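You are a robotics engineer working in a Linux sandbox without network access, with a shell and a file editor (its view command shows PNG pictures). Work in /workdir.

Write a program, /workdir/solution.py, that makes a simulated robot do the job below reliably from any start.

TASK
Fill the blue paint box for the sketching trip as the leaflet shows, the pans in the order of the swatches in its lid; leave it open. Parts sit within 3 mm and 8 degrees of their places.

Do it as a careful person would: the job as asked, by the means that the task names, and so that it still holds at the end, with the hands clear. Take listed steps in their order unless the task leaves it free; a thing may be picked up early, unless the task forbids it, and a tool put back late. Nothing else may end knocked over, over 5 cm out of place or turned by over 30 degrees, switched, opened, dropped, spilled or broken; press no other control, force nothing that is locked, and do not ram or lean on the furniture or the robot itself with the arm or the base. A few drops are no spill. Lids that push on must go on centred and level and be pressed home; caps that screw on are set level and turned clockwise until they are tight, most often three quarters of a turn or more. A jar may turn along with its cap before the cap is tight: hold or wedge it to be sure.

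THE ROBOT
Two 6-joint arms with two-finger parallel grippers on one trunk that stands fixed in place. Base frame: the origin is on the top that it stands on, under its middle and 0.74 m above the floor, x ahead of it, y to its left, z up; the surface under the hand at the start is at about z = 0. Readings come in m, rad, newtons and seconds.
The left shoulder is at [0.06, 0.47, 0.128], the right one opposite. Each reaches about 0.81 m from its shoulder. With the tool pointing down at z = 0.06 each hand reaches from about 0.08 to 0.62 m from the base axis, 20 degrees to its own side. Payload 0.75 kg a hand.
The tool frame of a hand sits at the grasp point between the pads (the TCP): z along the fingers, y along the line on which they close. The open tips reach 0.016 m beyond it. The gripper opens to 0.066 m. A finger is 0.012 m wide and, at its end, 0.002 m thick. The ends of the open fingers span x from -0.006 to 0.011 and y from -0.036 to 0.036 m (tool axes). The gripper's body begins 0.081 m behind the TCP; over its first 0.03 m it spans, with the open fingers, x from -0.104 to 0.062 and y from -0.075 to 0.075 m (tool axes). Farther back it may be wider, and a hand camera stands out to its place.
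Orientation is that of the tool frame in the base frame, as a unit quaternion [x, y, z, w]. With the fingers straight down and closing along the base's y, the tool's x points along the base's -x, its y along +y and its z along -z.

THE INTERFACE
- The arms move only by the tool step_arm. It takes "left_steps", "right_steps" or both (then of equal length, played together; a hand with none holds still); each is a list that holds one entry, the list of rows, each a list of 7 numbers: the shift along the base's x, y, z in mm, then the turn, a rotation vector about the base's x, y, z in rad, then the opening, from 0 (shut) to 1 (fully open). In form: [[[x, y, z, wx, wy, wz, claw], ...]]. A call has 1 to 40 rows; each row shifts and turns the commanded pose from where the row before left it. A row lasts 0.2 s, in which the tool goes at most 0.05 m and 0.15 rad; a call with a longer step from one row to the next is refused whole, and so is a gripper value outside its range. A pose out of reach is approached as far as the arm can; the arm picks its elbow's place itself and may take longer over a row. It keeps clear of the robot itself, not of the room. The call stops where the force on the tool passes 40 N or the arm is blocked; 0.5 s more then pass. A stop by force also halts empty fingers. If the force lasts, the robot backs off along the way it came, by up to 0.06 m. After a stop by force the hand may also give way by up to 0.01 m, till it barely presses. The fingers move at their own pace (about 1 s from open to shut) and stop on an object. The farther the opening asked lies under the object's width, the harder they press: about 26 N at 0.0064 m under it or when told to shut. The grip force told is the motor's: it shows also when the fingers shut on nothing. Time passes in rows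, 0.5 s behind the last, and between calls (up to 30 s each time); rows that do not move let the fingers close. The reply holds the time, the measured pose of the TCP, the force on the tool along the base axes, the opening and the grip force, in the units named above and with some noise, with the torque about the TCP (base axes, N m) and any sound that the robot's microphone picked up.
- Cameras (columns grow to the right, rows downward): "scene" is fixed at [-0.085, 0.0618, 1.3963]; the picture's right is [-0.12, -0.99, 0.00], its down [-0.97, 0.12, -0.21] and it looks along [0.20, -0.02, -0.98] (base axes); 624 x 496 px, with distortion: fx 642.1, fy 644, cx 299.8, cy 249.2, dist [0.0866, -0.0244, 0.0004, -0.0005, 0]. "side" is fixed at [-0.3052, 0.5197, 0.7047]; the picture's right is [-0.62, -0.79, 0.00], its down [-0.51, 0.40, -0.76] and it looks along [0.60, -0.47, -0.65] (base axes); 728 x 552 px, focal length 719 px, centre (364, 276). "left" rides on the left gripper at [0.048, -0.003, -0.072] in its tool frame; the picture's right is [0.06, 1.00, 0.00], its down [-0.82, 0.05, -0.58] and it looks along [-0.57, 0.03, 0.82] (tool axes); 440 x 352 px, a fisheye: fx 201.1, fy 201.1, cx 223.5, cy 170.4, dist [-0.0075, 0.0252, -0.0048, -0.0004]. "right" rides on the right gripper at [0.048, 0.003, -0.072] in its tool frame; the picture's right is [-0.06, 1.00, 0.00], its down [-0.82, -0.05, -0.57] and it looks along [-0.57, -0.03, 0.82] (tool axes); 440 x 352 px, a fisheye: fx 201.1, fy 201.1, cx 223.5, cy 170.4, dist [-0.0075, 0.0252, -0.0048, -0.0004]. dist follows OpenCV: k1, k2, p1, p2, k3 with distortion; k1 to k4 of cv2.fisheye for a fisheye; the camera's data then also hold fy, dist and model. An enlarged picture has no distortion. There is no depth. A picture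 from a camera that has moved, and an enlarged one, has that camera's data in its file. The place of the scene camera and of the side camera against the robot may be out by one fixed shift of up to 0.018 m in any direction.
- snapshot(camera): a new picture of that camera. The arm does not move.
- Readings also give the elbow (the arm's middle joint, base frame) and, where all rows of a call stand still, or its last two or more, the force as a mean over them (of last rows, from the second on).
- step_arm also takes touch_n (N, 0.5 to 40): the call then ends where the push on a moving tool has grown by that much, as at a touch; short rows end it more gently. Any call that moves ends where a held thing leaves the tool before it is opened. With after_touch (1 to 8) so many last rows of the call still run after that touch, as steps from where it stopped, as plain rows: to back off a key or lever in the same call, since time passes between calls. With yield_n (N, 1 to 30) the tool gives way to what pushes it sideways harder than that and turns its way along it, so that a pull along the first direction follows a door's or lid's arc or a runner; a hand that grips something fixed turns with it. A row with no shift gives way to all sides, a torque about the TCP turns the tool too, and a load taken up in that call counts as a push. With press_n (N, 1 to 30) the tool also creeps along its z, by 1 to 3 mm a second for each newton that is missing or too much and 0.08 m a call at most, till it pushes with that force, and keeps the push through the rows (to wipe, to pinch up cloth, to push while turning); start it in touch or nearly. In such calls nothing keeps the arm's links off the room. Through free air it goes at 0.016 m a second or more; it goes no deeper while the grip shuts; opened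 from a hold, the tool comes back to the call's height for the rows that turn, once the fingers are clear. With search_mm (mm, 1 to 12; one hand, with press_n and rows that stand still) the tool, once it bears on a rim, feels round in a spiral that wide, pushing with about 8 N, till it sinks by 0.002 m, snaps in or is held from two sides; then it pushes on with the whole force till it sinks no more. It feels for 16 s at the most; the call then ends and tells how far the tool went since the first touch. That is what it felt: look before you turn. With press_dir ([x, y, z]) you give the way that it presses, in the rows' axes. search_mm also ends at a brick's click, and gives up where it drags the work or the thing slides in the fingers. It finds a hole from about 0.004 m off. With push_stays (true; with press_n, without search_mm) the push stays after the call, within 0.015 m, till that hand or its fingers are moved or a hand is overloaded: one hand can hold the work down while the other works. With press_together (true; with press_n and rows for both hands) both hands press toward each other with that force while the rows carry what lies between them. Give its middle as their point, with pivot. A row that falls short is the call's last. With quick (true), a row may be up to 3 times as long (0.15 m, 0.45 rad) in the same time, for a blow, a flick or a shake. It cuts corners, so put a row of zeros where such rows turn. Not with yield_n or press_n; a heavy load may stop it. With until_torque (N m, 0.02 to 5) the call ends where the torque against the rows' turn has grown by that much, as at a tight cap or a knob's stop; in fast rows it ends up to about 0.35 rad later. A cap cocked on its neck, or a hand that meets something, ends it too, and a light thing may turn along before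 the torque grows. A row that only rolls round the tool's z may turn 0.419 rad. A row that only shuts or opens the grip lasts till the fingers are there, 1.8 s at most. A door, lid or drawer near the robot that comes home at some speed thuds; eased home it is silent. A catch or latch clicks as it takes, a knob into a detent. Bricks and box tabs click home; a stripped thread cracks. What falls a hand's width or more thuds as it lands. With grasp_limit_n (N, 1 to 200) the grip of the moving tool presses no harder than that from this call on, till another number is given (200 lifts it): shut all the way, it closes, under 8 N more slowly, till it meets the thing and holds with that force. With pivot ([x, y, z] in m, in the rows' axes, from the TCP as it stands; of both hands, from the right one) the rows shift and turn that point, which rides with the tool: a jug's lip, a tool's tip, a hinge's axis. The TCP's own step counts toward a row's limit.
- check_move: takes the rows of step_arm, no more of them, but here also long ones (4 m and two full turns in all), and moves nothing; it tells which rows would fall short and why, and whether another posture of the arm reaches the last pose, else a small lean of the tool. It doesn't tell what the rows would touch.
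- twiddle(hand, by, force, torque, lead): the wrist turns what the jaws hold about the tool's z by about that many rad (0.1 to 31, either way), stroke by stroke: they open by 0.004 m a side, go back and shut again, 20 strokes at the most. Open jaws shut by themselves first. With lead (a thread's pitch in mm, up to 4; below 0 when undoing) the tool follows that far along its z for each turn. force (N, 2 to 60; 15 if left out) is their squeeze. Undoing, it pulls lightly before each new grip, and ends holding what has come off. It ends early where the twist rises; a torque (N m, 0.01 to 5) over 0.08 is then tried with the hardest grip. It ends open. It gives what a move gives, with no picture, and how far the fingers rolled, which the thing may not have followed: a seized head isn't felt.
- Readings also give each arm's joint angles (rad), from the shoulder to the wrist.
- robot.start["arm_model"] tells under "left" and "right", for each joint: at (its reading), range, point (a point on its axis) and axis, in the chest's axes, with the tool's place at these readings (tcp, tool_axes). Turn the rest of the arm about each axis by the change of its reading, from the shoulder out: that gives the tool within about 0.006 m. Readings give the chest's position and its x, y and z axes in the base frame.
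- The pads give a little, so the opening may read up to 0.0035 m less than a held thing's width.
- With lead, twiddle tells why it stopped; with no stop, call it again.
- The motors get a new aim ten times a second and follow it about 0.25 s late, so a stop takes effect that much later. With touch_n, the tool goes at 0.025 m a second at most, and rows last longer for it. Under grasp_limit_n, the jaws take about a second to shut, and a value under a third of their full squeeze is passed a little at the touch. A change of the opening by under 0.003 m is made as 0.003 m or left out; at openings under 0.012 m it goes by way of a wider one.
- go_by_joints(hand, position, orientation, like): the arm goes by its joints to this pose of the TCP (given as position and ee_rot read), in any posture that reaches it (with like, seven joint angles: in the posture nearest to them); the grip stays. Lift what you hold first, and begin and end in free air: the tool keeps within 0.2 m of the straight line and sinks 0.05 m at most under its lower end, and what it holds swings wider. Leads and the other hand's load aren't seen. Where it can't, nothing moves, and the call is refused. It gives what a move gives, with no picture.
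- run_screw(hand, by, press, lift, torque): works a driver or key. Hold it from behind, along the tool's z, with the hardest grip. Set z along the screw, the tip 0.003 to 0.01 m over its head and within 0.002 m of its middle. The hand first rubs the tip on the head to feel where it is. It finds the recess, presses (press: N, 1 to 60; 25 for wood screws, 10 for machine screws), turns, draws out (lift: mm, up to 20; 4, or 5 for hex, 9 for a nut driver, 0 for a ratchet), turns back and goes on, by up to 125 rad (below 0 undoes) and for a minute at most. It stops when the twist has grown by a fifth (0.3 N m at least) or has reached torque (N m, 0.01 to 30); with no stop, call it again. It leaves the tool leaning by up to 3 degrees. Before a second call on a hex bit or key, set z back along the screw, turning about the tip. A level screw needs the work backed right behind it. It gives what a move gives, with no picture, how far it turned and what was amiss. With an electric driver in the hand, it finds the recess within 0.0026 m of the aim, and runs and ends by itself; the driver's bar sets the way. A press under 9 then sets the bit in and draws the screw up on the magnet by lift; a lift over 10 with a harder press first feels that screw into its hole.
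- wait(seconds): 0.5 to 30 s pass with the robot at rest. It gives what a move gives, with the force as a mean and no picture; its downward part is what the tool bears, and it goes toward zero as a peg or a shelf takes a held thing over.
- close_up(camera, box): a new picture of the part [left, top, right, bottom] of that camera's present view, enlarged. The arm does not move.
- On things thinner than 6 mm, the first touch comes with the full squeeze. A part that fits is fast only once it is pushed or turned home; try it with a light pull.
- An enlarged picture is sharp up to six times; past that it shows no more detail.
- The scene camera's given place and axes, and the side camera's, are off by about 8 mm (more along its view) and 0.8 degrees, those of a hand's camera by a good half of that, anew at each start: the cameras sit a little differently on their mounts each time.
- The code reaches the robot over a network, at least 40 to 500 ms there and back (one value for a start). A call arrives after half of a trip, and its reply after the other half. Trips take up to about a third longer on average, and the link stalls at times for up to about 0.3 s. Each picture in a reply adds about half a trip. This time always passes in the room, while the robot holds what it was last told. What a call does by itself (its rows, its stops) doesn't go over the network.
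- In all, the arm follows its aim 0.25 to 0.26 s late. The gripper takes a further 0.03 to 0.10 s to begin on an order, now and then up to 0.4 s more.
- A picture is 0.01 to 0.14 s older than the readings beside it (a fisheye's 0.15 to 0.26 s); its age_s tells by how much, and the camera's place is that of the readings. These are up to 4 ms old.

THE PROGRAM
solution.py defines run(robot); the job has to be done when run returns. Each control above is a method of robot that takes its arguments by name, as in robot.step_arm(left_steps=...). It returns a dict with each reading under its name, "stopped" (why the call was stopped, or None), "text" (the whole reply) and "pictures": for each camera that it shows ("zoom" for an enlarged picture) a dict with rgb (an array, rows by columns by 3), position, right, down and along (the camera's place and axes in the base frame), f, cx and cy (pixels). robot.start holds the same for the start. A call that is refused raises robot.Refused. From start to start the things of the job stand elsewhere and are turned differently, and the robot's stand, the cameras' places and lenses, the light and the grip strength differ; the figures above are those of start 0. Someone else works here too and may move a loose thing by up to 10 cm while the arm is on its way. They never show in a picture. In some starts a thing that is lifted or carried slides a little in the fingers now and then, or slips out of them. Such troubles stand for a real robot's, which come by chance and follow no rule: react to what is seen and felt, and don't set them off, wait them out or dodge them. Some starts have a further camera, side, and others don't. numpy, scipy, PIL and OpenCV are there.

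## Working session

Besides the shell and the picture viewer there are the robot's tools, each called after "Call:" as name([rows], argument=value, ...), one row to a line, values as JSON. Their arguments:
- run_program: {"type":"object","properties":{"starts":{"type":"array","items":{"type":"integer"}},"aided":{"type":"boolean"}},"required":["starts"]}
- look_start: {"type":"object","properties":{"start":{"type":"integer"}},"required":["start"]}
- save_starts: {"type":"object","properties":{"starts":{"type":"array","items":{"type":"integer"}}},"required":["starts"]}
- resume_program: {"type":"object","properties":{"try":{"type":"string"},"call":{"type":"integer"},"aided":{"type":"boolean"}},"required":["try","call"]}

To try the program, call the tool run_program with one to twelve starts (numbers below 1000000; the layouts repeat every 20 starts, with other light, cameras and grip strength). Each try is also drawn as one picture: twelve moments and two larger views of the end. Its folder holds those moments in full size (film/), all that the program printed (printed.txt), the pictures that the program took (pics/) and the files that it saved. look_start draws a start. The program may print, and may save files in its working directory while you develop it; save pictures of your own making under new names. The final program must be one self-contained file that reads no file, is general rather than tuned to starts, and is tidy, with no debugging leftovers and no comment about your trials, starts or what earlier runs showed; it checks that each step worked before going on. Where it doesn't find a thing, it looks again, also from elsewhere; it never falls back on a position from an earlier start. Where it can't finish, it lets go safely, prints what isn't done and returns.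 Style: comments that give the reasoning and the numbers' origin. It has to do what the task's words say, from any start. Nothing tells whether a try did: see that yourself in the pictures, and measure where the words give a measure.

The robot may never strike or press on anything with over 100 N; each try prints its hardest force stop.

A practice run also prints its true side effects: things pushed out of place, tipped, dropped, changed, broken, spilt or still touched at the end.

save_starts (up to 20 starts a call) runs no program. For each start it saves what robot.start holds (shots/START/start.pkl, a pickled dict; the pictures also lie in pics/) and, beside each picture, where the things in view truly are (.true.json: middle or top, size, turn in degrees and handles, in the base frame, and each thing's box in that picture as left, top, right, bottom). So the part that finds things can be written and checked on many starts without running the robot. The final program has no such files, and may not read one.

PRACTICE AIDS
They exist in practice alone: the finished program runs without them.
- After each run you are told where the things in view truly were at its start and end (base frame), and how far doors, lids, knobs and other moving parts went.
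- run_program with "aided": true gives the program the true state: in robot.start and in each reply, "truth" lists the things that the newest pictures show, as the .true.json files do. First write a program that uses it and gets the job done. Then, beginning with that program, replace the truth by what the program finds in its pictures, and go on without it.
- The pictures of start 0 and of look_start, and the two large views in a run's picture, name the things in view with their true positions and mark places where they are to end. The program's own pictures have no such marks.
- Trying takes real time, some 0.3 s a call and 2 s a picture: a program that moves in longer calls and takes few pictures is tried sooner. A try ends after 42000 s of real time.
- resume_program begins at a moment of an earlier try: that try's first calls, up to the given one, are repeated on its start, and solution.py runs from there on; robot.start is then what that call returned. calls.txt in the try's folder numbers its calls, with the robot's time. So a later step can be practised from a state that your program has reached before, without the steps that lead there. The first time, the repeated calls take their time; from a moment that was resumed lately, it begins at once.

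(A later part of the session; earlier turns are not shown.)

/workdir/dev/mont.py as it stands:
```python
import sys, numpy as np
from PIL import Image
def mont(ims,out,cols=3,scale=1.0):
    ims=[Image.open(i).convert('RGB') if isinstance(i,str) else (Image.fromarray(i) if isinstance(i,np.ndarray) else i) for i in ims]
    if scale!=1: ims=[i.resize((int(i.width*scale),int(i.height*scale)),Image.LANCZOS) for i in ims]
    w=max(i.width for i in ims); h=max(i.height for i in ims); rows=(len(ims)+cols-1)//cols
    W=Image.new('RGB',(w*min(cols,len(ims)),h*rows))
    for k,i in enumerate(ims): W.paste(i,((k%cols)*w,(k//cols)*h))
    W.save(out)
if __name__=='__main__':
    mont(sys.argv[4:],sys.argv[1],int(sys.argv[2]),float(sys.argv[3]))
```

```bash
cd /workdir; cat src/70_room.py dev/dbg.py dev/look.py dev/viz.py
```

```text
# ---------------------------------------------------------------------------
# The room: where the box is, what lies on the table, and what stands in the
# arms' way. The world's frame is that of the scene camera, levelled on the box.
# ---------------------------------------------------------------------------

LEAFLET_SIZE, LEAFLET_LEAN = (420.0, 297.0), 29 * DEG       # an A3 sheet on a stand behind the lid
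LEAFLET_SLOPE = np.array([0, np.sin(LEAFLET_LEAN), np.cos(LEAFLET_LEAN)])
LEAFLET_CORNERS = [(x * LEAFLET_SIZE[0], 0, 0) + s * LEAFLET_SIZE[1] * LEAFLET_SLOPE
                   for x in (-0.5, 0.5) for s in (0, 1)]


def find_leaflet(view, box):
    """The middle of the leaflet's foot, with the box's axes: it is greyer than the table and the wall."""
    x, half = np.array([1.0, 0, 0]), LEAFLET_SIZE[0] / 2
    foot = [[s * x, x, LEAFLET_SLOPE] for s in np.linspace(5 - half, half - 5, 80)]
    sides = [[side * half * x + s * LEAFLET_SLOPE, LEAFLET_SLOPE, -side * x]
             for side in (-1, 1) for s in np.linspace(5, 180, 30)]
    rgb = cv2.GaussianBlur(view.rgb, (0, 0), 0.7)
    rgb *= WOOD / wood_colour(view.from_above(np.arange(50, 500, 5.0), np.arange(-400, 400, 5.0), 0)[0])
    grey = np.clip((rgb[..., 2] + 10) / (rgb[..., 0] + 10), 0.55, 0.8) / 0.1
    view.hide(apply(box, block_corners(*BOX_OUTLINE, (-BOX_TOP, 2))), 2)
    nearest = box @ pose((0, BOX_OUTLINE[1][1], -BOX_TOP))
    fits = [fit_edges(view, grey, np.array(foot + sides), nearest @ pose((dx, dy, 0)), nearest,
                      [80, 80, 0.1, 1e-3, 1e-3, 0.2], (20, 20, 10, 5, 2))
            for dx in (-50, 0, 50) for dy in (20, 70)]
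    best = max(fits, key=lambda fit: fit.count)
    return best.pose if best.share > 0.5 else nearest


class Room:
    def __init__(self, robot):
        self.robot = robot
        self.camera = self.box = self.leaflet = None
        self.whole_view = self.box_view = None
        self.origin = np.zeros(3)       # the robot's own
        self.finds = []                 # loose things that look like parts
        self.mistakes = []              # finds that a closer look didn't bear out

    def clearance(self, points):
        """How far the nearest of these points is from the leaflet, the wall, the mast and the arms' bases."""
        x, y, z = apply(inv(self.leaflet), points).T
        sheet = np.maximum(abs(x) - LEAFLET_SIZE[0] / 2, z * LEAFLET_SLOPE[1] - y * LEAFLET_SLOPE[2])
        wall = LEAFLET_SIZE[1] * LEAFLET_SLOPE[1] - y       # no nearer than the top of the leaning sheet
        x, y, z = (points - self.origin).T
        mast = np.minimum(np.hypot(x + 0.1 * z, y) - 22, np.maximum(np.hypot(x, y) - 50, z - 60))
        bases = np.maximum(np.hypot(x - 60, abs(y) - 470) - 85, z - 170)
        return min(sheet.min(), wall.min(), mast.min(), bases.min())

    def box_distance(self, points):
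        """How far points are from the box and its lid as seen from above, below zero on them."""
        xy = apply(inv(self.box), points)[..., :2]
        return (abs(xy - np.mean(BOX_OUTLINE, 1)) - np.ptp(BOX_OUTLINE, axis=1) / 2).max(-1)

    def look(self, points=None):
        """The scene camera's whole picture, or the part round these world points, enlarged."""
        if points is None:
            return View(self.robot.snapshot(camera="scene")["pictures"]["scene"], self.camera)
        pixels = np.clip(self.whole_view.project(points), 0, self.whole_view.hidden.shape[::-1])
        if np.ptp(pixels, axis=0).min() < 12:
            return None
        box = np.r_[pixels.min(0), pixels.max(0)].tolist()
        return View(self.robot.close_up(camera="scene", box=box)["pictures"]["zoom"], self.camera)

    def find_box(self):
        """Find the box from above. The first time, it also shows how the scene camera is really tilted."""
        for _ in range(3):
            whole = self.whole_view = self.look()
            guess = search_box(whole, np.arange(-100, 700, 4.0), np.arange(-450, 450, 4.0))
            view = self.look(apply(guess, block_corners((-130, 130), (-95, 245), (0,))))
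            first = self.camera is None
            spread = [20, 20, 25, 0.015, 0.015, 0.05] if first else [20, 20, 0.1, 1e-3, 1e-3, 0.05]
            fit = rough_box(view, guess, spread, (24, 12, 6)) if view else Fit(guess)
            note("find_box", round(fit.share, 2), fit.count, twist_of(fit.pose))  #DBG
            if fit.share > 0.3:
                self.box, self.box_view = upright(fit.pose, BOX_TOP), view
                if first:
                    self.camera = whole.camera = view.camera = self.box @ inv(fit.pose) @ view.camera
                    self.leaflet = find_leaflet(whole, self.box)
                return
        raise Trouble("the paint box can't be seen")

    def swatches(self):
        """The colours in the lid, row by row from the left."""
        view = self.box_view
        return [np.median(view.colours(apply(self.box, centre + PATCH)), 0) * WOOD / wood_colour(view.rgb)
                for centre in SWATCHES]

    def gather(self, view, shapes, centre, radius):
        """Add what this view shows on the table to the finds; of two in one place, the clearer stays."""
        view.hide(apply(self.leaflet, LEAFLET_CORNERS))       # it shows pictures of all the parts
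        for find in spot(view, shapes, centre, radius):
            point = find.pose[:3, 3]
            if self.box_distance(point) < 0 or self.clearance(point[None]) < 0:
                continue
            if any(find.repeats(other, 6) for other in self.mistakes):
                continue
            twins = [other for other in self.finds if find.repeats(other, 18)]
            if all(find.score > other.score for other in twins):
                self.finds = [other for other in self.finds if other not in twins] + [find]

    def survey(self, shapes):
        """Look for these shapes all over the table, in enlarged pictures from above."""
        self.finds = []
        for x in (50, 290, 530):
            for y in (-420, -140, 140, 420):
                view = self.look(block_corners((x - 160, x + 160), (y - 180, y + 180), (0,)))
                if view:
                    self.gather(view, shapes, (x, y), 220)

    def bare_places(self, radius):
        """Points of the table with nothing but wood within this radius, nearest to the box's front first."""
        xs, ys = np.arange(40, 560, 4.0), np.arange(-420, 420, 4.0)
        rgb, seen = self.whole_view.from_above(xs, ys, 0.0)
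        wooden = seen & (norm(tint(rgb) - tint(wood_colour(rgb))) < 0.09)
        rows, columns = np.nonzero(4 * cv2.distanceTransform(wooden.astype(np.uint8), cv2.DIST_L2, 3)[::6, ::6] > radius)
        points = np.c_[xs[6 * columns], ys[6 * rows], 0 * rows]
        free = self.box_distance(points) > radius
        for find in self.finds:
            free &= find.distance(points) > radius
        return sorted(points[free], key=lambda point: norm(point - apply(self.box, (0, -100, 0))))
import pickle as _pk
np.set_printoptions(precision=2, suppress=True, linewidth=200)
_LOG = open('notes.txt', 'w')
def note(*a):
    print(*a, file=_LOG, flush=True)
_KEPT = []
def keep(tag, **k):
    k = dict(k)
    for n, v in k.items():
        if isinstance(v, View):
            d = dict(v.__dict__); d['rgb'] = v.rgb.astype(np.uint8); k[n] = ('view', d)
    with open('kept.pkl', 'ab') as f: _pk.dump((tag, k), f)
DG = np.array([1, 1, 1, 57.3, 57.3, 57.3])
# usage: look.py run idx idx ...   |  look.py run  (lists)
from viz import *
import sys
S={s.name:s for s in SHAPES}
def draw(k):
    v=k['view']; im=np.clip(v.rgb,0,255).astype(np.uint8).copy()
    if 'F' in k:
        if k['tag']=='box': im=show_fit(v,k['F'],INSERT_EDGES,None,3,1,3)
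        else:
            sh=S[k['name']]; im=show_fit(v,k['F'],lambda e:sh.edges(e,k.get('opening',99)+1),sh.image(v),4,1,3)
    cv2.putText(im,f"{k['tag']} {k.get('name','')}",(4,14),0,.5,(0,255,0),1); return im
if __name__=='__main__':
    K=kept(sys.argv[1])
    if len(sys.argv)==2: print('; '.join(f"{i} {k['tag']} {k.get('name','')}" for i,k in enumerate(K)))
    else: mont([draw(K[int(i)]) for i in sys.argv[2:]],'m.png',4,.9)
from lib import *
from mont import mont
def show_fit(v,T,E,image=None,reach=1.5,scale=2,gain=8,base=None):
    image=paleness(v) if image is None else image
    if callable(E): E=E(apply(inv(T),v.camera[:3,3]))
    im=cv2.resize(np.clip(v.rgb,0,255).astype(np.uint8),None,fx=scale,fy=scale,interpolation=cv2.INTER_CUBIC) if base is None else base
    if base is None:
        hm=cv2.resize(v.hidden,None,fx=scale,fy=scale,interpolation=cv2.INTER_NEAREST); c,_=cv2.findContours(hm,cv2.RETR_LIST,cv2.CHAIN_APPROX_SIMPLE); cv2.drawContours(im,c,-1,(255,0,255),1)
    P,F,A,W,n=find_edges(v,image,T,E,reach); px=v.project(apply(T,P)); m=((F-px)*A).sum(1)
    sc=lambda p:tuple(np.rint((p+.5)*scale-.5).astype(int).tolist())
    for p in v.project(apply(T,E[:,0])):
        if abs(p).max()<2000: cv2.circle(im,sc(p),0,(255,0,0),-1)
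    for p,a,r in zip(px,A,m): cv2.line(im,sc(p),sc(p+a*r*gain),(0,160,0) if r>0 else (0,0,255),1)
    return im
import pickle
def kept(run):
    out=[]
    with open(f'/workdir/runs/{run}/kept.pkl','rb') as f:
        while True:
            try: tag,k=pickle.load(f)
            except EOFError: return out
            for n,v in k.items():
                if isinstance(v,tuple) and len(v)==2 and isinstance(v[0],str) and v[0]=='view':
                    o=View.__new__(View); o.__dict__.update(v[1]); o.rgb=o.rgb.astype(np.float32); k[n]=o
            k['tag']=tag; out.append(k)
```

```bash
cd /workdir; cat src/80_job.py
```

```text
# ---------------------------------------------------------------------------
# The job.
# ---------------------------------------------------------------------------

# Yaw (degrees, for the left arm), lean (degrees) and distance (mm) of the calibration views.
# They differ enough to tell the joints' errors apart; the first ones keep well above the table.
CALIBRATION_VIEWS = ((0, 10, 270), (-50, -20, 300), (-140, -15, 260), (-90, -15, 190), (-90, 10, 230),
                     (-30, -15, 190), (45, 25, 200), (90, 25, 170), (100, 10, 230))
LEANS = np.array([0, 10, -10, 20, -20, 28, -28]) * DEG       # leaning lengthens the reach
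TRAVEL_HEIGHT = 55.0       # of the fingertips: a carried part clears the cups, and wouldn't fall far
LOOK_HEIGHT = 30.0         # of the fingertips over where they will grip
HOVER_HEIGHT = 16.0        # of a part over the insert: clear of the parts that are in
OFFSET = 2.0               # a part comes down this far off its pocket's middle, away from its low corner


class Part:
    """One step of the leaflet."""

    def __init__(self, name, shape, pocket, swatch=None):
        self.name, self.shape, self.swatch = name, shape, swatch
        self.mouth = pose((*pocket, 0.0))       # in the box's frame
        self.seat = moved(self.mouth, -UP * shape.depth)
        self.placed = False

    def entering(self, corner, height, shift, tilt=1.0):
        """Its pose in the box's frame with one corner low, at this height and shifted toward that corner."""
        slope = tilt * np.array(corner) * self.shape.slope()
        T = pose(turn=(-slope[1], slope[0], 0))
        lowest = apply(T, self.shape.foot())[:, 2].min()
        return self.mouth @ moved(T, (*(shift * np.array(corner)), height - lowest))


def leaflet_steps(swatches):
    parts = [Part(f"paint pan {i + 1}", PAN, pocket, swatch)
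             for i, (pocket, swatch) in enumerate(zip(PAN_POCKETS, swatches))]
    parts += [Part(f"water cup {i + 1}", CUP, pocket) for i, pocket in enumerate(CUP_POCKETS)]
    return parts + [Part(shape.name, shape, pocket) for shape, pocket in (
        (BLOCK, BLOCK_POCKET), (ERASER, ERASER_POCKET), (PEN, PEN_POCKET), (BRUSH, BRUSH_POCKET))]


def raised(T, height):
    """The tool pose T with the fingertips at least this high."""
    return moved(T, UP * max(0.0, height - (T @ TIP)[2, 3]))


class Job:
    def __init__(self, robot):
        self.room = Room(robot)
        self.arms = [Arm(robot, side) for side in ("left", "right")]
        self.parts = []

    # ----- getting about

    def ease(self, arm, T, things=(), opening=0.0):
        """1 for a tool pose with room to spare, falling below 0 where joints, hand or fingers have none."""
        fingers = apply(T, fingertip_points(opening))
        return min(1.0, arm.reach_margin(T) / 0.35, arm.reach_margin(moved(T, UP * 45)) / 0.25,
                   (self.room.clearance(apply(T, HAND_POINTS)) - 8) / 25,
                   *((thing.distance(fingers).min() + 1) / 4 for thing in things))

    def route_ease(self, arm, route):
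        """The same for the worst point of a route."""
        points = HAND_POINTS
        if arm.held:
            points = np.vstack([points, apply(inv(arm.hold), arm.held.corners())])
        joints = [arm.kin.readings_for(T) for T in route]
        poses = [arm.kin.true_tool(q) for q0, q1 in zip(joints, joints[1:]) for q in arm.between(q0, q1, 20)]
        return min(min(self.room.clearance(apply(T, points)) / 25, (arm.reach_margin(T) + 0.1) / 0.1, 1.0)
                   for T in poses)

    def travel(self, arm, T):
        """Up, across and down to T; by way of the open table if the straight way is tight."""
        here = arm.tool()
        up, over = raised(here, TRAVEL_HEIGHT), raised(T, TRAVEL_HEIGHT)
        routes = [[]]
        for via in ((260, 280), (260, 130), (180, 220), (340, 220)):
            tip = (via[0], -arm.kin.sign * via[1], max(up[2, 3], over[2, 3]) - TIP[2, 3])
            before, after = (moved(S, tip - (S @ TIP)[:3, 3]) for S in (up, over))
            routes += [[before], [after], [before, after]]
        good = min(self.route_ease(arm, [S, S]) for S in (up, over)) - 0.1
        route = next((r for r in routes if self.route_ease(arm, [up, *r, over]) > good), None)
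        if route is None:
            route = max(routes, key=lambda r: self.route_ease(arm, [up, *r, over]))
        if route: note("   via", len(route), round(good, 2), round(self.route_ease(arm, [up, *route, over]), 2))  #DBG
        legs = [(up, SLOW)] * bool(up[2, 3] > here[2, 3]) + [(S, FAST) for S in (*route, over)]
        arm.move(*legs, *[(T, SLOW)] * bool(over[2, 3] > T[2, 3]))

    def park(self, arm):
        """To the arm's own side, out of the other's way and the scene camera's view; low, if it carries."""
        if arm.held:
            here = raised(arm.tool(), TRAVEL_HEIGHT)
            target = moved(here, np.r_[np.array((250, -330 * arm.kin.sign)) - here[:2, 3], 0])
        else:
            target = tool_pose((240, -500 * arm.kin.sign, 260))
        if norm(arm.miss(target)) < 40:
            return
        if self.room.box is None:
            arm.move((raised(arm.tool(), 200), FAST), (target, FAST))
        else:
            self.travel(arm, target)

    def take_turn(self, arm):
        for other in self.arms:
            if other is not arm:
                self.park(other)

    def find_box(self):
        for arm in self.arms:
            self.park(arm)
        self.room.find_box()

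    # ----- calibration

    def calibration_poses(self, arm):
        """Tool poses from which the camera, looking past the fingertips, has the insert in the middle."""
        camera = arm.kin.mount()[:3, 3]
        for yaw, lean, distance in CALIBRATION_VIEWS:
            aim = camera + distance * unit(TIP[:3, 3] - camera)
            for toward_arm in (0, 30, 60):
                T = tool_pose((0, 0, 0), -arm.kin.sign * yaw * DEG, lean * DEG)
                T = moved(T, self.room.box[:3, 3] + (0, -arm.kin.sign * toward_arm, 0) - apply(T, aim))
                if arm.reach_margin(T) > 0.05 and self.room.clearance(apply(T, HAND_POINTS)) > 35:
                    yield T
                    break

    def calibrate(self, arm):
        """Learn the arm's errors from views of the box, which must have stayed where it was meanwhile."""
        for _ in range(4):
            box, sightings = self.room.box, []
            arm.kin.errors[:] = 0
            fingers_seen = False
            for T in self.calibration_poses(arm):
                arm.move((T, FAST))
                fingers_seen = fingers_seen or arm.find_fingertips()
                spread = [30, 30, 30, 0.1, 0.1, 0.1]
                rough = rough_box(arm.look(), box, spread, (40, 40, 20, 10, 5))
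                view = arm.look(apply(rough.pose, INSERT_CORNERS))
                fit = fit_edges(view, paleness(view), INSERT_EDGES, rough.pose, box, spread, (4, 2, 1.5))
                note("cal", arm.side, fingers_seen, round(rough.share, 2), round(fit.share, 2), fit.count)  #DBG
                if fit.share > 0.6 and fit.count > 250:
                    sighting, errors = (view.joints, box @ inv(fit.pose) @ view.camera), arm.kin.errors
                    if arm.kin.calibrate(sightings + [sighting]).max() < 2.5:
                        sightings.append(sighting)
                    else:
                        arm.kin.errors = errors
            self.find_box()
            shift = twist_of(inv(box) @ self.room.box)
            note("calibrated", arm.side, len(sightings), shift, arm.kin.errors * np.r_[[1e3] * 9, [1] * 6, [1e3] * 3])  #DBG
            if fingers_seen and len(sightings) >= 4 and norm(shift[:3]) < 0.7 and abs(shift[5]) < 0.3 * DEG:
                self.room.origin = arm.kin.errors[9:12].copy()
                return
        raise Trouble(f"the {arm.side} arm could not be calibrated on the box")

    # ----- which thing is which

    def waiting(self, shape=None):
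        return [part for part in self.parts if not part.placed and shape in (None, part.shape)]

    def survey(self):
        self.find_box()
        self.room.survey([shape for shape in SHAPES if self.waiting(shape)])
        for f in self.room.finds: note("   find", f.shape.name, round(f.score, 2), f.pose[:2, 3], round(yaw_of(f.pose) / DEG), f.colour.round())  #DBG

    def match(self, part):
        """The find that is this part, or None. Pans and swatches are paired so that all fit best."""
        finds = [find for find in self.room.finds if find.shape is part.shape]
        if part.shape is not PAN or not finds:
            return max(finds, key=lambda find: find.score, default=None)
        pans = self.waiting(PAN)
        cost = np.array([[paint_mismatch(find.colour, pan.swatch) + 0.3 * max(0, 0.55 - find.score)
                          for find in finds] for pan in pans])
        # Leaving a swatch without a pan costs as much as a clearly different colour.
        cost = np.hstack([cost, np.full((len(pans), len(pans)), 0.17)])
        column = linear_sum_assignment(cost**2)[1][pans.index(part)]
        note("   match", part.name, cost[pans.index(part), :len(finds)], column)  #DBG
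        return finds[column] if column < len(finds) else None

    def search(self, part):
        """Look for a part from above, then with the hand cameras, first where the mast blocks the view."""
        self.survey()
        for x, y in sorted(((x, y) for x in (110, 280, 450) for y in (-360, -180, 0, 180, 360)),
                           key=lambda place: np.hypot(*place)):
            if self.match(part):
                break
            views = [(arm, tool_pose((x + 70 * np.cos(yaw), y + 70 * np.sin(yaw), 130), yaw + np.pi, 15 * DEG))
                     for arm in self.arms for yaw in np.arange(8) * 45 * DEG]
            arm, T = max(views, key=lambda view: self.ease(*view) - 0.1 * (view[0].kin.sign * y > 0))
            if self.ease(arm, T) > 0:
                self.take_turn(arm)
                arm.asked_opening = FULL_OPENING
                self.travel(arm, T)
                view = arm.look(block_corners((x - 120, x + 120), (y - 120, y + 120), (0,)))
                keep("search", view=view)  #DBG
                self.room.gather(view, [shape for shape in SHAPES if self.waiting(shape)], (x, y), 160)
        return self.match(part)

    # ----- planning

    def placed_things(self, box):
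        return [Find(part.shape, box @ part.seat) for part in self.parts if part.placed]

    def way_in(self, arm, part, hold):
        """The easiest way to put in a part held like this: the ease, its turn in the pocket, its low corner."""
        shape, box = part.shape, self.room.box
        things = [thing for thing in self.placed_things(box) if thing.distance((box @ part.seat)[:3, 3]) < 60]
        # A long part leads with the end away from the fingers, which then can't lever it out.
        corners = [c for c in shape.low_corners() if c[0] * hold[0, 3] < 25]
        ways = [(self.ease(arm, box @ part.entering(corner, -shape.depth, 0) @ flat(0, 0, 0, turn) @ hold,
                           things, shape.size[1] + 2 * FINGER_GAP) - 0.05 * rank, turn, corner)
                for turn in shape.alike() for rank, corner in enumerate(corners)]
        return max(ways, key=lambda way: way[0])

    def grasps(self, find):
        """All ways to take a thing where it lies, as (ease, arm, hold), the easiest first."""
        shape, grasps = find.shape, []
        things = [other for other in self.room.finds + self.placed_things(self.room.box)
                  if other.score > 0.5 and 2 < other.distance(find.pose[:3, 3]) < 100]
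        for arm in self.arms:
            for lean in LEANS:
                for x, yaw in shape.grips():
                    hold = tool_pose((x, 0, shape.tip_height + 5 * abs(np.sin(lean))), yaw, lean)
                    ease = self.ease(arm, find.pose @ hold, things, shape.size[1] + 2 * FINGER_GAP)
                    if ease > 0:
                        grasps.append((ease - 0.8 * abs(lean - 3 * DEG), arm, hold))
        return sorted(grasps, key=lambda grasp: -grasp[0])

    def plan(self, part, find):
        """The arm and the hold for taking a part, and whether they can bring it all the way."""
        grasps = self.grasps(find)
        if not grasps:
            raise Trouble("it lies where no hand can take it")
        best, best_ease = grasps[0], -np.inf
        for grasp in grasps:
            if grasp[0] + 1 <= best_ease:
                break
            ease = self.way_in(grasp[1], part, grasp[2])[0]
            if ease > 0 and grasp[0] + ease > best_ease:
                best, best_ease = grasp, grasp[0] + ease
        note("   plan", best[1].side, round(best[0], 2), round(best_ease, 2), twist_of(best[2] @ TIP @ inv(DOWN)))  #DBG
        return best[1], best[2], best_ease > -np.inf

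    # ----- taking

    def inspect(self, arm, find, hold):
        """Measure a find from close above. False if it isn't there."""
        shape = find.shape
        self.take_turn(arm)
        arm.asked_opening = shape.size[1] + 24
        self.travel(arm, moved(find.pose @ hold, UP * LOOK_HEIGHT))
        view = arm.look(apply(find.pose, shape.corners(7)))
        fit = shape.measure(view, find.pose, [4, 4, 3, 0.01, 0.01, 0.1 if shape.period else 1e-3])
        note("   inspect", round(fit.share, 2), fit.count, twist_of(inv(find.pose) @ fit.pose) * DG)  #DBG
        keep("inspect", name=shape.name, view=view, T=find.pose, F=fit.pose)  #DBG
        if fit.share < 0.55:
            return False
        find.pose, find.score = upright(fit.pose, fit.pose[2, 3]), 1.0
        colours = view.colours(apply(fit.pose, PATCH + UP * shape.size[2]))
        if len(colours):
            find.colour = np.median(colours, 0) * WOOD / wood_colour(view.rgb)
        return True

    def take(self, arm, find, hold):
        shape, T = find.shape, find.pose @ hold
        arm.asked_opening = shape.size[1] + 2 * FINGER_GAP
        above = shape.size[2] - shape.tip_height + 5
        arm.descend(T, (above + 6, above, above / 2, 1))
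        for _ in range(4):
            miss = arm.miss(T)
            note("   take miss", miss)  #DBG
            if abs(miss[2]) < 1.3 and norm(miss[:2]) < 2.5:
                break
            arm.descend(T, (0,))
            if min(miss[2], arm.miss(T)[2]) > 4:
                raise Trouble("something is under the fingers")
        arm.grip(shape, find.pose)
        note("   grip", arm.opening())  #DBG
        if not arm.holds():
            raise Trouble("the fingers missed it")
        self.room.finds = [other for other in self.room.finds if norm(other.pose[:2, 3] - find.pose[:2, 3]) > 12]
        arm.hold = arm.hold @ pose(((inv(arm.hold)[1, 3]) * np.eye(3)[1]))

    def measure_hold(self, arm):
        """See how the part really sits in the fingers, since it may slide there."""
        if not arm.holds():
            raise Trouble("it slipped out")
        shape, guess = arm.held, arm.held_pose()
        view = arm.look(apply(guess, shape.corners(5)))
        view.hidden[:] = 0
        fit = shape.measure(view, guess, [3, 2, 3, 0.03, 0.08, 0.04 if shape.period else 1e-3], arm.opening() + 1)
        note("   hold", round(fit.share, 2), fit.count, twist_of(inv(guess) @ fit.pose) * DG, arm.opening())  #DBG
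        keep("hold", name=shape.name, view=view, T=guess, F=fit.pose, opening=arm.opening())  #DBG
        if fit.share < 0.45:
            raise Trouble("it isn't seen in the fingers")
        arm.hold = inv(fit.pose) @ view.tool

    # ----- putting in

    def sight_box(self, arm, part):
        """The box's pose as this hand sees it near a pocket, free of the arm's errors. None if it has gone."""
        box = self.room.box
        view = arm.look(apply(box @ part.mouth, block_corners((-80, 0, 80), (-80, 0, 80), (0,))))
        things = self.placed_things(box) + ([Find(arm.held, arm.held_pose())] if arm.held else [])
        for thing in things:
            corners = apply(thing.pose, thing.shape.corners(1.5))
            view.hide(np.c_[corners[:, :2], np.maximum(corners[:, 2], box[2, 3])])
        pale, spread = paleness(view), [4, 4, 2, 0.01, 0.01, 0.02]
        fit = max((fit_edges(view, pale, INSERT_EDGES, box, box, spread, reaches)
                   for reaches in ((20, 12, 6, 3, 2), (8, 5, 3, 2))), key=lambda fit: fit.count)
        note("   box", round(fit.share, 2), fit.count, twist_of(inv(box @ part.mouth) @ fit.pose @ part.mouth) * DG)  #DBG
        keep("box", name=part.name, view=view, T=box, F=fit.pose)  #DBG
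        if fit.share < 0.45 or fit.count < 30:
            return None
        self.room.box = upright(fit.pose, BOX_TOP)
        return fit.pose

    def insert(self, arm, part, box, turn, corner):
        """Put the held part into its pocket; False if it doesn't go in.

        The pockets leave half a millimetre a side and the arm lands within two. So the part comes
        down tilted and off centre, dips its low corner in and slides that into the pocket's corner.
        """
        shape, hold = part.shape, flat(0, 0, 0, turn) @ arm.hold

        def tool_at(height, shift, tilt=1.0):
            return box @ part.entering(corner, height, shift, tilt) @ hold

        def foot():
            return apply(inv(box @ part.mouth) @ arm.tool() @ inv(hold), shape.foot())

        def trace(tag): note("     ", tag, foot().mean(0)[:2] * np.where(corner, corner, 1), foot()[:, 2].min().round(1), foot()[:, 2].max().round(1), "yaw", round(yaw_of(inv(box) @ arm.tool() @ inv(hold)) / DEG, 2))  #DBG
        arm.descend(tool_at(0, -OFFSET), (10, 6, 3))
        trace("above")  #DBG
        for height in (2.5, 2, 2):
            if abs(foot().mean(0)[:2] + OFFSET * np.array(corner)).max() < 1.3:
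                break
            arm.descend(tool_at(0, -OFFSET), (height,))
            trace("again")  #DBG
        height = -2.5
        arm.move((tool_at(height, -OFFSET), CREEP))
        trace("dip")  #DBG
        while foot()[:, 2].min() > -1.3 and height > -6:
            height -= 1.5
            arm.move((tool_at(height, -OFFSET), CREEP), touching=True)
            trace("dip more")  #DBG
        for shift in (3, 5, 7):
            arm.move((tool_at(height - 1, shift), 2), (tool_at(height - 3, shift), 2), touching=True)
            trace("slide")  #DBG
            height -= 1
            if foot()[:, 2].min() < -3.8:
                break
        arm.move((tool_at(min(height - 2, -shape.depth) - 1, 1, 0), 2), touching=True)
        trace("level")  #DBG
        return foot()[:, 2].max() < -1.5

    def put_in(self, arm, part):
        """Carry the held part to its pocket and leave it there. False if this hold won't do."""
        for _ in range(5):
            ease, turn, corner = self.way_in(arm, part, arm.hold)
            note("   way", round(ease, 2), round(turn / DEG), corner)  #DBG
            if ease < -0.2:
                break
            hover = self.room.box @ part.entering(corner, HOVER_HEIGHT, -OFFSET) @ flat(0, 0, 0, turn) @ arm.hold
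            if norm(arm.miss(hover)) > 30:
                self.travel(arm, hover)
            self.measure_hold(arm)
            box = self.sight_box(arm, part)
            if box is None:
                self.find_box()
                continue
            done = self.insert(arm, part, box, turn, corner)
            if done:
                arm.release()
            arm.move((moved(arm.tool(), UP * 3), CREEP), (moved(arm.tool(), UP * 24), SLOW), touching=True)
            if done:
                return True
        return False

    def seated(self, arm, part):
        """Look whether the part that the arm has just let go of sits in its pocket."""
        box = self.sight_box(arm, part)
        seat = (self.room.box if box is None else box) @ part.seat
        view = arm.look(apply(seat, part.shape.corners(7)))
        fit = part.shape.measure(view, seat, [2, 2, 3, 0.05, 0.05, 0.03 if part.shape.period else 1e-3])
        error = twist_of(inv(seat) @ fit.pose)
        note("   seated", round(fit.share, 2), fit.count, error * DG, arm.reply["time"])  #DBG
        keep("seated", name=part.shape.name, view=view, T=seat, F=fit.pose)  #DBG
        return True

    def set_down(self, arm, part):
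        """Leave the held part on a bare place from which it can be taken to its pocket."""
        shape = arm.held
        for point in self.room.bare_places(np.hypot(*shape.size[:2]) / 2 + 14)[:40]:
            for yaw in np.arange(8) * 45 * DEG:
                find = Find(shape, flat(*point, yaw), colour=part.swatch)
                T = find.pose @ arm.hold
                if self.ease(arm, T) > 0.5 and self.plan(part, find)[2]:
                    self.travel(arm, moved(T, UP * 20))
                    arm.descend(T, (10, 4, -1))
                    arm.release()
                    self.room.finds.append(find)
                    return
        raise Trouble("there is no bare place to set it down")

    def bring(self, part):
        """One attempt at a step of the leaflet."""
        find = self.match(part) or self.search(part)
        if find is None:
            raise Trouble("it can't be found")
        arm, hold, _ = self.plan(part, find)
        if not self.inspect(arm, find, hold):
            self.room.mistakes.append(find)
            self.survey()
        elif self.match(part) is find:
            self.take(arm, find, hold)
            if self.put_in(arm, part):
                part.placed = self.seated(arm, part)
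            else:
                self.set_down(arm, part)

    def run(self):
        self.find_box()
        for arm in self.arms:
            self.calibrate(arm)
        self.parts = leaflet_steps(self.room.swatches())
        self.survey()
        for part in self.parts:
            for _ in range(3):
                note(part.name)  #DBG
                try:
                    self.bring(part)
                except Trouble as trouble:
                    print(f"{part.name}: {trouble}")
                    note("TROUBLE", trouble)  #DBG
                    for arm in self.arms:
                        if arm.held:
                            keep("trouble", view=arm.look())  #DBG
                            arm.release()
                    self.survey()
                if part.placed:
                    break
        self.find_box()
        keep("end", view=self.room.look(apply(self.room.box, INSERT_CORNERS)))  #DBG


def run(robot):
    Job(robot).run()
```

```bash
cd /workdir; ls runs | tail -8; ls runs/013_start2; cd dev; python3 look.py 013_start2; tail -75 ../runs/013_start2/notes.txt
```

```text
010_start1
010_start3
010_start8
011_start1
012_start1
012_start3
013_start11
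013_start2
calls.txt
film
film.png
kept.pkl
notes.txt
pics
printed.txt
solution.py
0 inspect pan; 1 hold pan; 2 box paint pan 1; 3 box paint pan 1; 4 seated pan; 5 inspect pan; 6 hold pan; 7 box paint pan 2; 8 box paint pan 2; 9 seated pan; 10 inspect pan; 11 hold pan; 12 box paint pan 3; 13 box paint pan 3; 14 seated pan; 15 inspect pan; 16 hold pan; 17 box paint pan 4; 18 box paint pan 4; 19 seated pan; 20 inspect pan; 21 hold pan; 22 box paint pan 5; 23 box paint pan 5; 24 seated pan; 25 inspect pan; 26 hold pan; 27 box paint pan 6; 28 box paint pan 6; 29 seated pan; 30 inspect pan; 31 hold pan; 32 box paint pan 7; 33 box paint pan 7; 34 seated pan; 35 inspect pan; 36 hold pan; 37 box paint pan 8; 38 box paint pan 8; 39 seated pan; 40 inspect pan; 41 hold pan; 42 box paint pan 9; 43 box paint pan 9; 44 seated pan; 45 inspect pan; 46 hold pan; 47 box paint pan 10; 48 box paint pan 10; 49 seated pan; 50 inspect pan; 51 hold pan; 52 box paint pan 11; 53 box paint pan 11; 54 seated pan; 55 inspect pan; 56 hold pan; 57 box paint pan 12; 58 box paint pan 12; 59 seated pan; 60 inspect cup; 61 hold cup; 62 box water cup 1; 63 box water cup 1; 64 seated cup; 65 inspect cup; 66 hold cup; 67 box water cup 2; 68 box water cup 2; 69 seated cup; 70 inspect blotting block; 71 hold blotting block; 72 box blotting block; 73 box blotting block; 74 seated blotting block; 75 inspect eraser; 76 hold eraser; 77 box eraser; 78 box eraser; 79 seated eraser; 80 inspect pen; 81 hold pen; 82 box pen; 83 box pen; 84 seated pen; 85 inspect brush; 86 hold brush; 87 box brush; 88 box brush; 89 seated brush
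   take miss [ 1.09 -0.48  1.49]
   take miss [-1.01 -0.54 -2.03]
   take miss [1.24 0.89 0.72]
   grip 35.0
   way 1.0 60 (-1, 1)
   hold 0.93 112 [ 0.1  -0.04  0.14  0.12  0.28 -0.  ] 35.0
   box 1.0 229 [-0.13  0.22 -0.05 -0.17  0.   -0.08]
      above [-3.35 -2.33] 3.1 6.1 yaw 0.13
      again [-2.97 -1.59] 1.7 5.0 yaw -0.04
      dip [-0.71 -1.67] -2.5 0.6 yaw 0.0
      slide [0.54 0.21] -6.4 -2.9 yaw -0.02
      level [0.95 0.26] -10.5 -10.4 yaw 0.02
   box 0.9 257 [-0.11  0.13 -0.02 -0.01  0.02  0.01]
   seated 0.9 108 [-0.67  0.67  1.03 -0.28  0.11 -0.  ] 666.9
blotting block
   plan left 0.9 1.9 [ 0.    0.   10.87  0.    0.17  0.  ]
   inspect 0.89 124 [-0.48 -0.52 -0.26 -0.15  0.82  3.38]
   take miss [-0.03  1.13  1.63]
   take miss [-0.54  0.44 -0.96]
   grip 34.7
   way 1.0 180 (-1, 1)
   hold 0.77 98 [  4.91   0.28  -2.92   0.24 -11.53   0.05] 33.5
   box 0.95 291 [ 0.32 -0.07  0.72 -0.21  0.13 -0.11]
      above [-1.52 -2.26] 3.3 7.7 yaw 0.01
      dip [-3.06 -1.1 ] -1.7 2.8 yaw -0.24
      slide [1.13 3.48] -4.9 -0.3 yaw -0.1
      level [-0.67  2.98] -7.6 -7.3 yaw -0.04
   box 0.86 288 [ 0.02  0.24  1.28 -0.03  0.02  0.05]
   seated 0.91 128 [  4.77  -0.09   5.43   0.05 -27.85   0.13] 709.7
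eraser
   plan right 0.96 1.91 [0. 0. 6. 0. 0. 0.]
   inspect 1.0 112 [-0.63  0.31 -1.19 -0.01  0.44  3.15]
   take miss [-1.17  0.23  0.89]
   grip 34.7
   way 0.95 180 (-1, -1)
   hold 0.71 78 [ 0.36  0.37 -0.06 -0.33  2.17 -0.3 ] 34.7
   box 0.98 230 [-0.74 -0.43  0.15  0.06  0.32  0.13]
      above [-2.41 -1.45] 3.2 7.5 yaw -0.33
      dip [-3.34 -1.79] -1.7 2.8 yaw 0.02
      slide [0.42 0.75] -2.5 2.1 yaw -0.14
      slide [0.62 0.72] -5.3 -0.6 yaw -0.38
      level [0.61 0.78] -5.6 -5.4 yaw -0.17
   box 0.93 383 [-0.02  0.17  0.83 -0.23 -0.02 -0.02]
   seated 0.9 101 [-1.59 -0.68 -0.93  1.07  4.64 -0.31] 748.2
pen
   plan right 0.96 1.96 [50.    0.    2.    0.    0.    3.14]
   inspect 0.75 120 [-1.12  1.19 -0.43  0.   -0.52  0.09]
   take miss [0.38 0.65 1.03]
   grip 8.7
   way 1.0 0 (-1, 0)
   hold 0.76 121 [-5.36 -0.23 -4.02  0.01  1.68  0.22] 8.7
   box 0.88 38 [-0.15 -0.07  0.32  0.08  0.09 -0.11]
      above [-1.97  0.26] 2.2 5.6 yaw -0.05
      dip [-2.09 -1.79] -2.7 0.5 yaw 0.08
      slide [ 1.68 -1.88] -5.1 -1.6 yaw 0.07
      level [ 0.41 -0.9 ] -5.5 -5.1 yaw 0.17
   box 0.76 148 [2.73 0.26 1.5  0.94 0.38 0.08]
   seated 0.77 124 [ 1.84 -1.32  0.42  0.13 -2.1  -0.34] 775.5
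brush
   plan right 0.96 1.96 [50.    0.    2.    0.    0.    3.14]
   inspect 0.69 102 [ 1.24  0.65  0.22  0.   -0.85 -0.09]
   take miss [-0.23  0.69  0.61]
   grip 8.7
   way 1.0 0 (-1, 0)
   hold 0.86 127 [-4.68  0.26 -3.02  0.01  0.07 -0.33] 8.7
   box 0.71 47 [-6.26 -0.18 -0.88  0.18 -0.5  -0.03]
      above [-2.93 -0.11] 5.3 7.6 yaw 0.13
      dip [-1.9  -0.32] -4.2 -0.9 yaw 0.17
      slide [ 2.45 -0.21] -5.5 -2.8 yaw 0.16
      level [ 2.93 -0.11] -3.3 -2.2 yaw 0.15
   box 0.75 137 [ 6.   -0.03  1.37  0.03  0.37  0.03]
   seated 0.79 118 [-4.63 -1.   -0.97 -0.03 -1.19  0.02] 802.6
find_box 0.13 156 [626.6   -4.61  16.01  -0.    -0.     1.58]
find_box 0.13 155 [626.53  -4.71  16.01  -0.    -0.     1.58]
find_box 0.14 158 [626.67  -4.69  16.01  -0.    -0.     1.58]
```

View /workdir/start0/pics/000_scene.png

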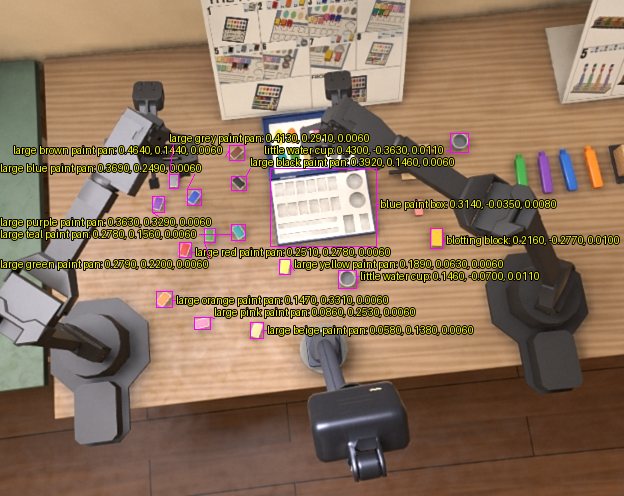

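```bash
cd /workdir/dev; python3 look.py 013_start2 70 71 72 74 75 76 77 79 80 81 82 84 85 86 87 89; cat mont.py
```

```text
import sys, numpy as np
from PIL import Image
def mont(ims,out,cols=3,scale=1.0):
    ims=[Image.open(i).convert('RGB') if isinstance(i,str) else (Image.fromarray(i) if isinstance(i,np.ndarray) else i) for i in ims]
    if scale!=1: ims=[i.resize((int(i.width*scale),int(i.height*scale)),Image.LANCZOS) for i in ims]
    w=max(i.width for i in ims); h=max(i.height for i in ims); rows=(len(ims)+cols-1)//cols
    W=Image.new('RGB',(w*min(cols,len(ims)),h*rows))
    for k,i in enumerate(ims): W.paste(i,((k%cols)*w,(k//cols)*h))
    W.save(out)
if __name__=='__main__':
    mont(sys.argv[4:],sys.argv[1],int(sys.argv[2]),float(sys.argv[3]))
```

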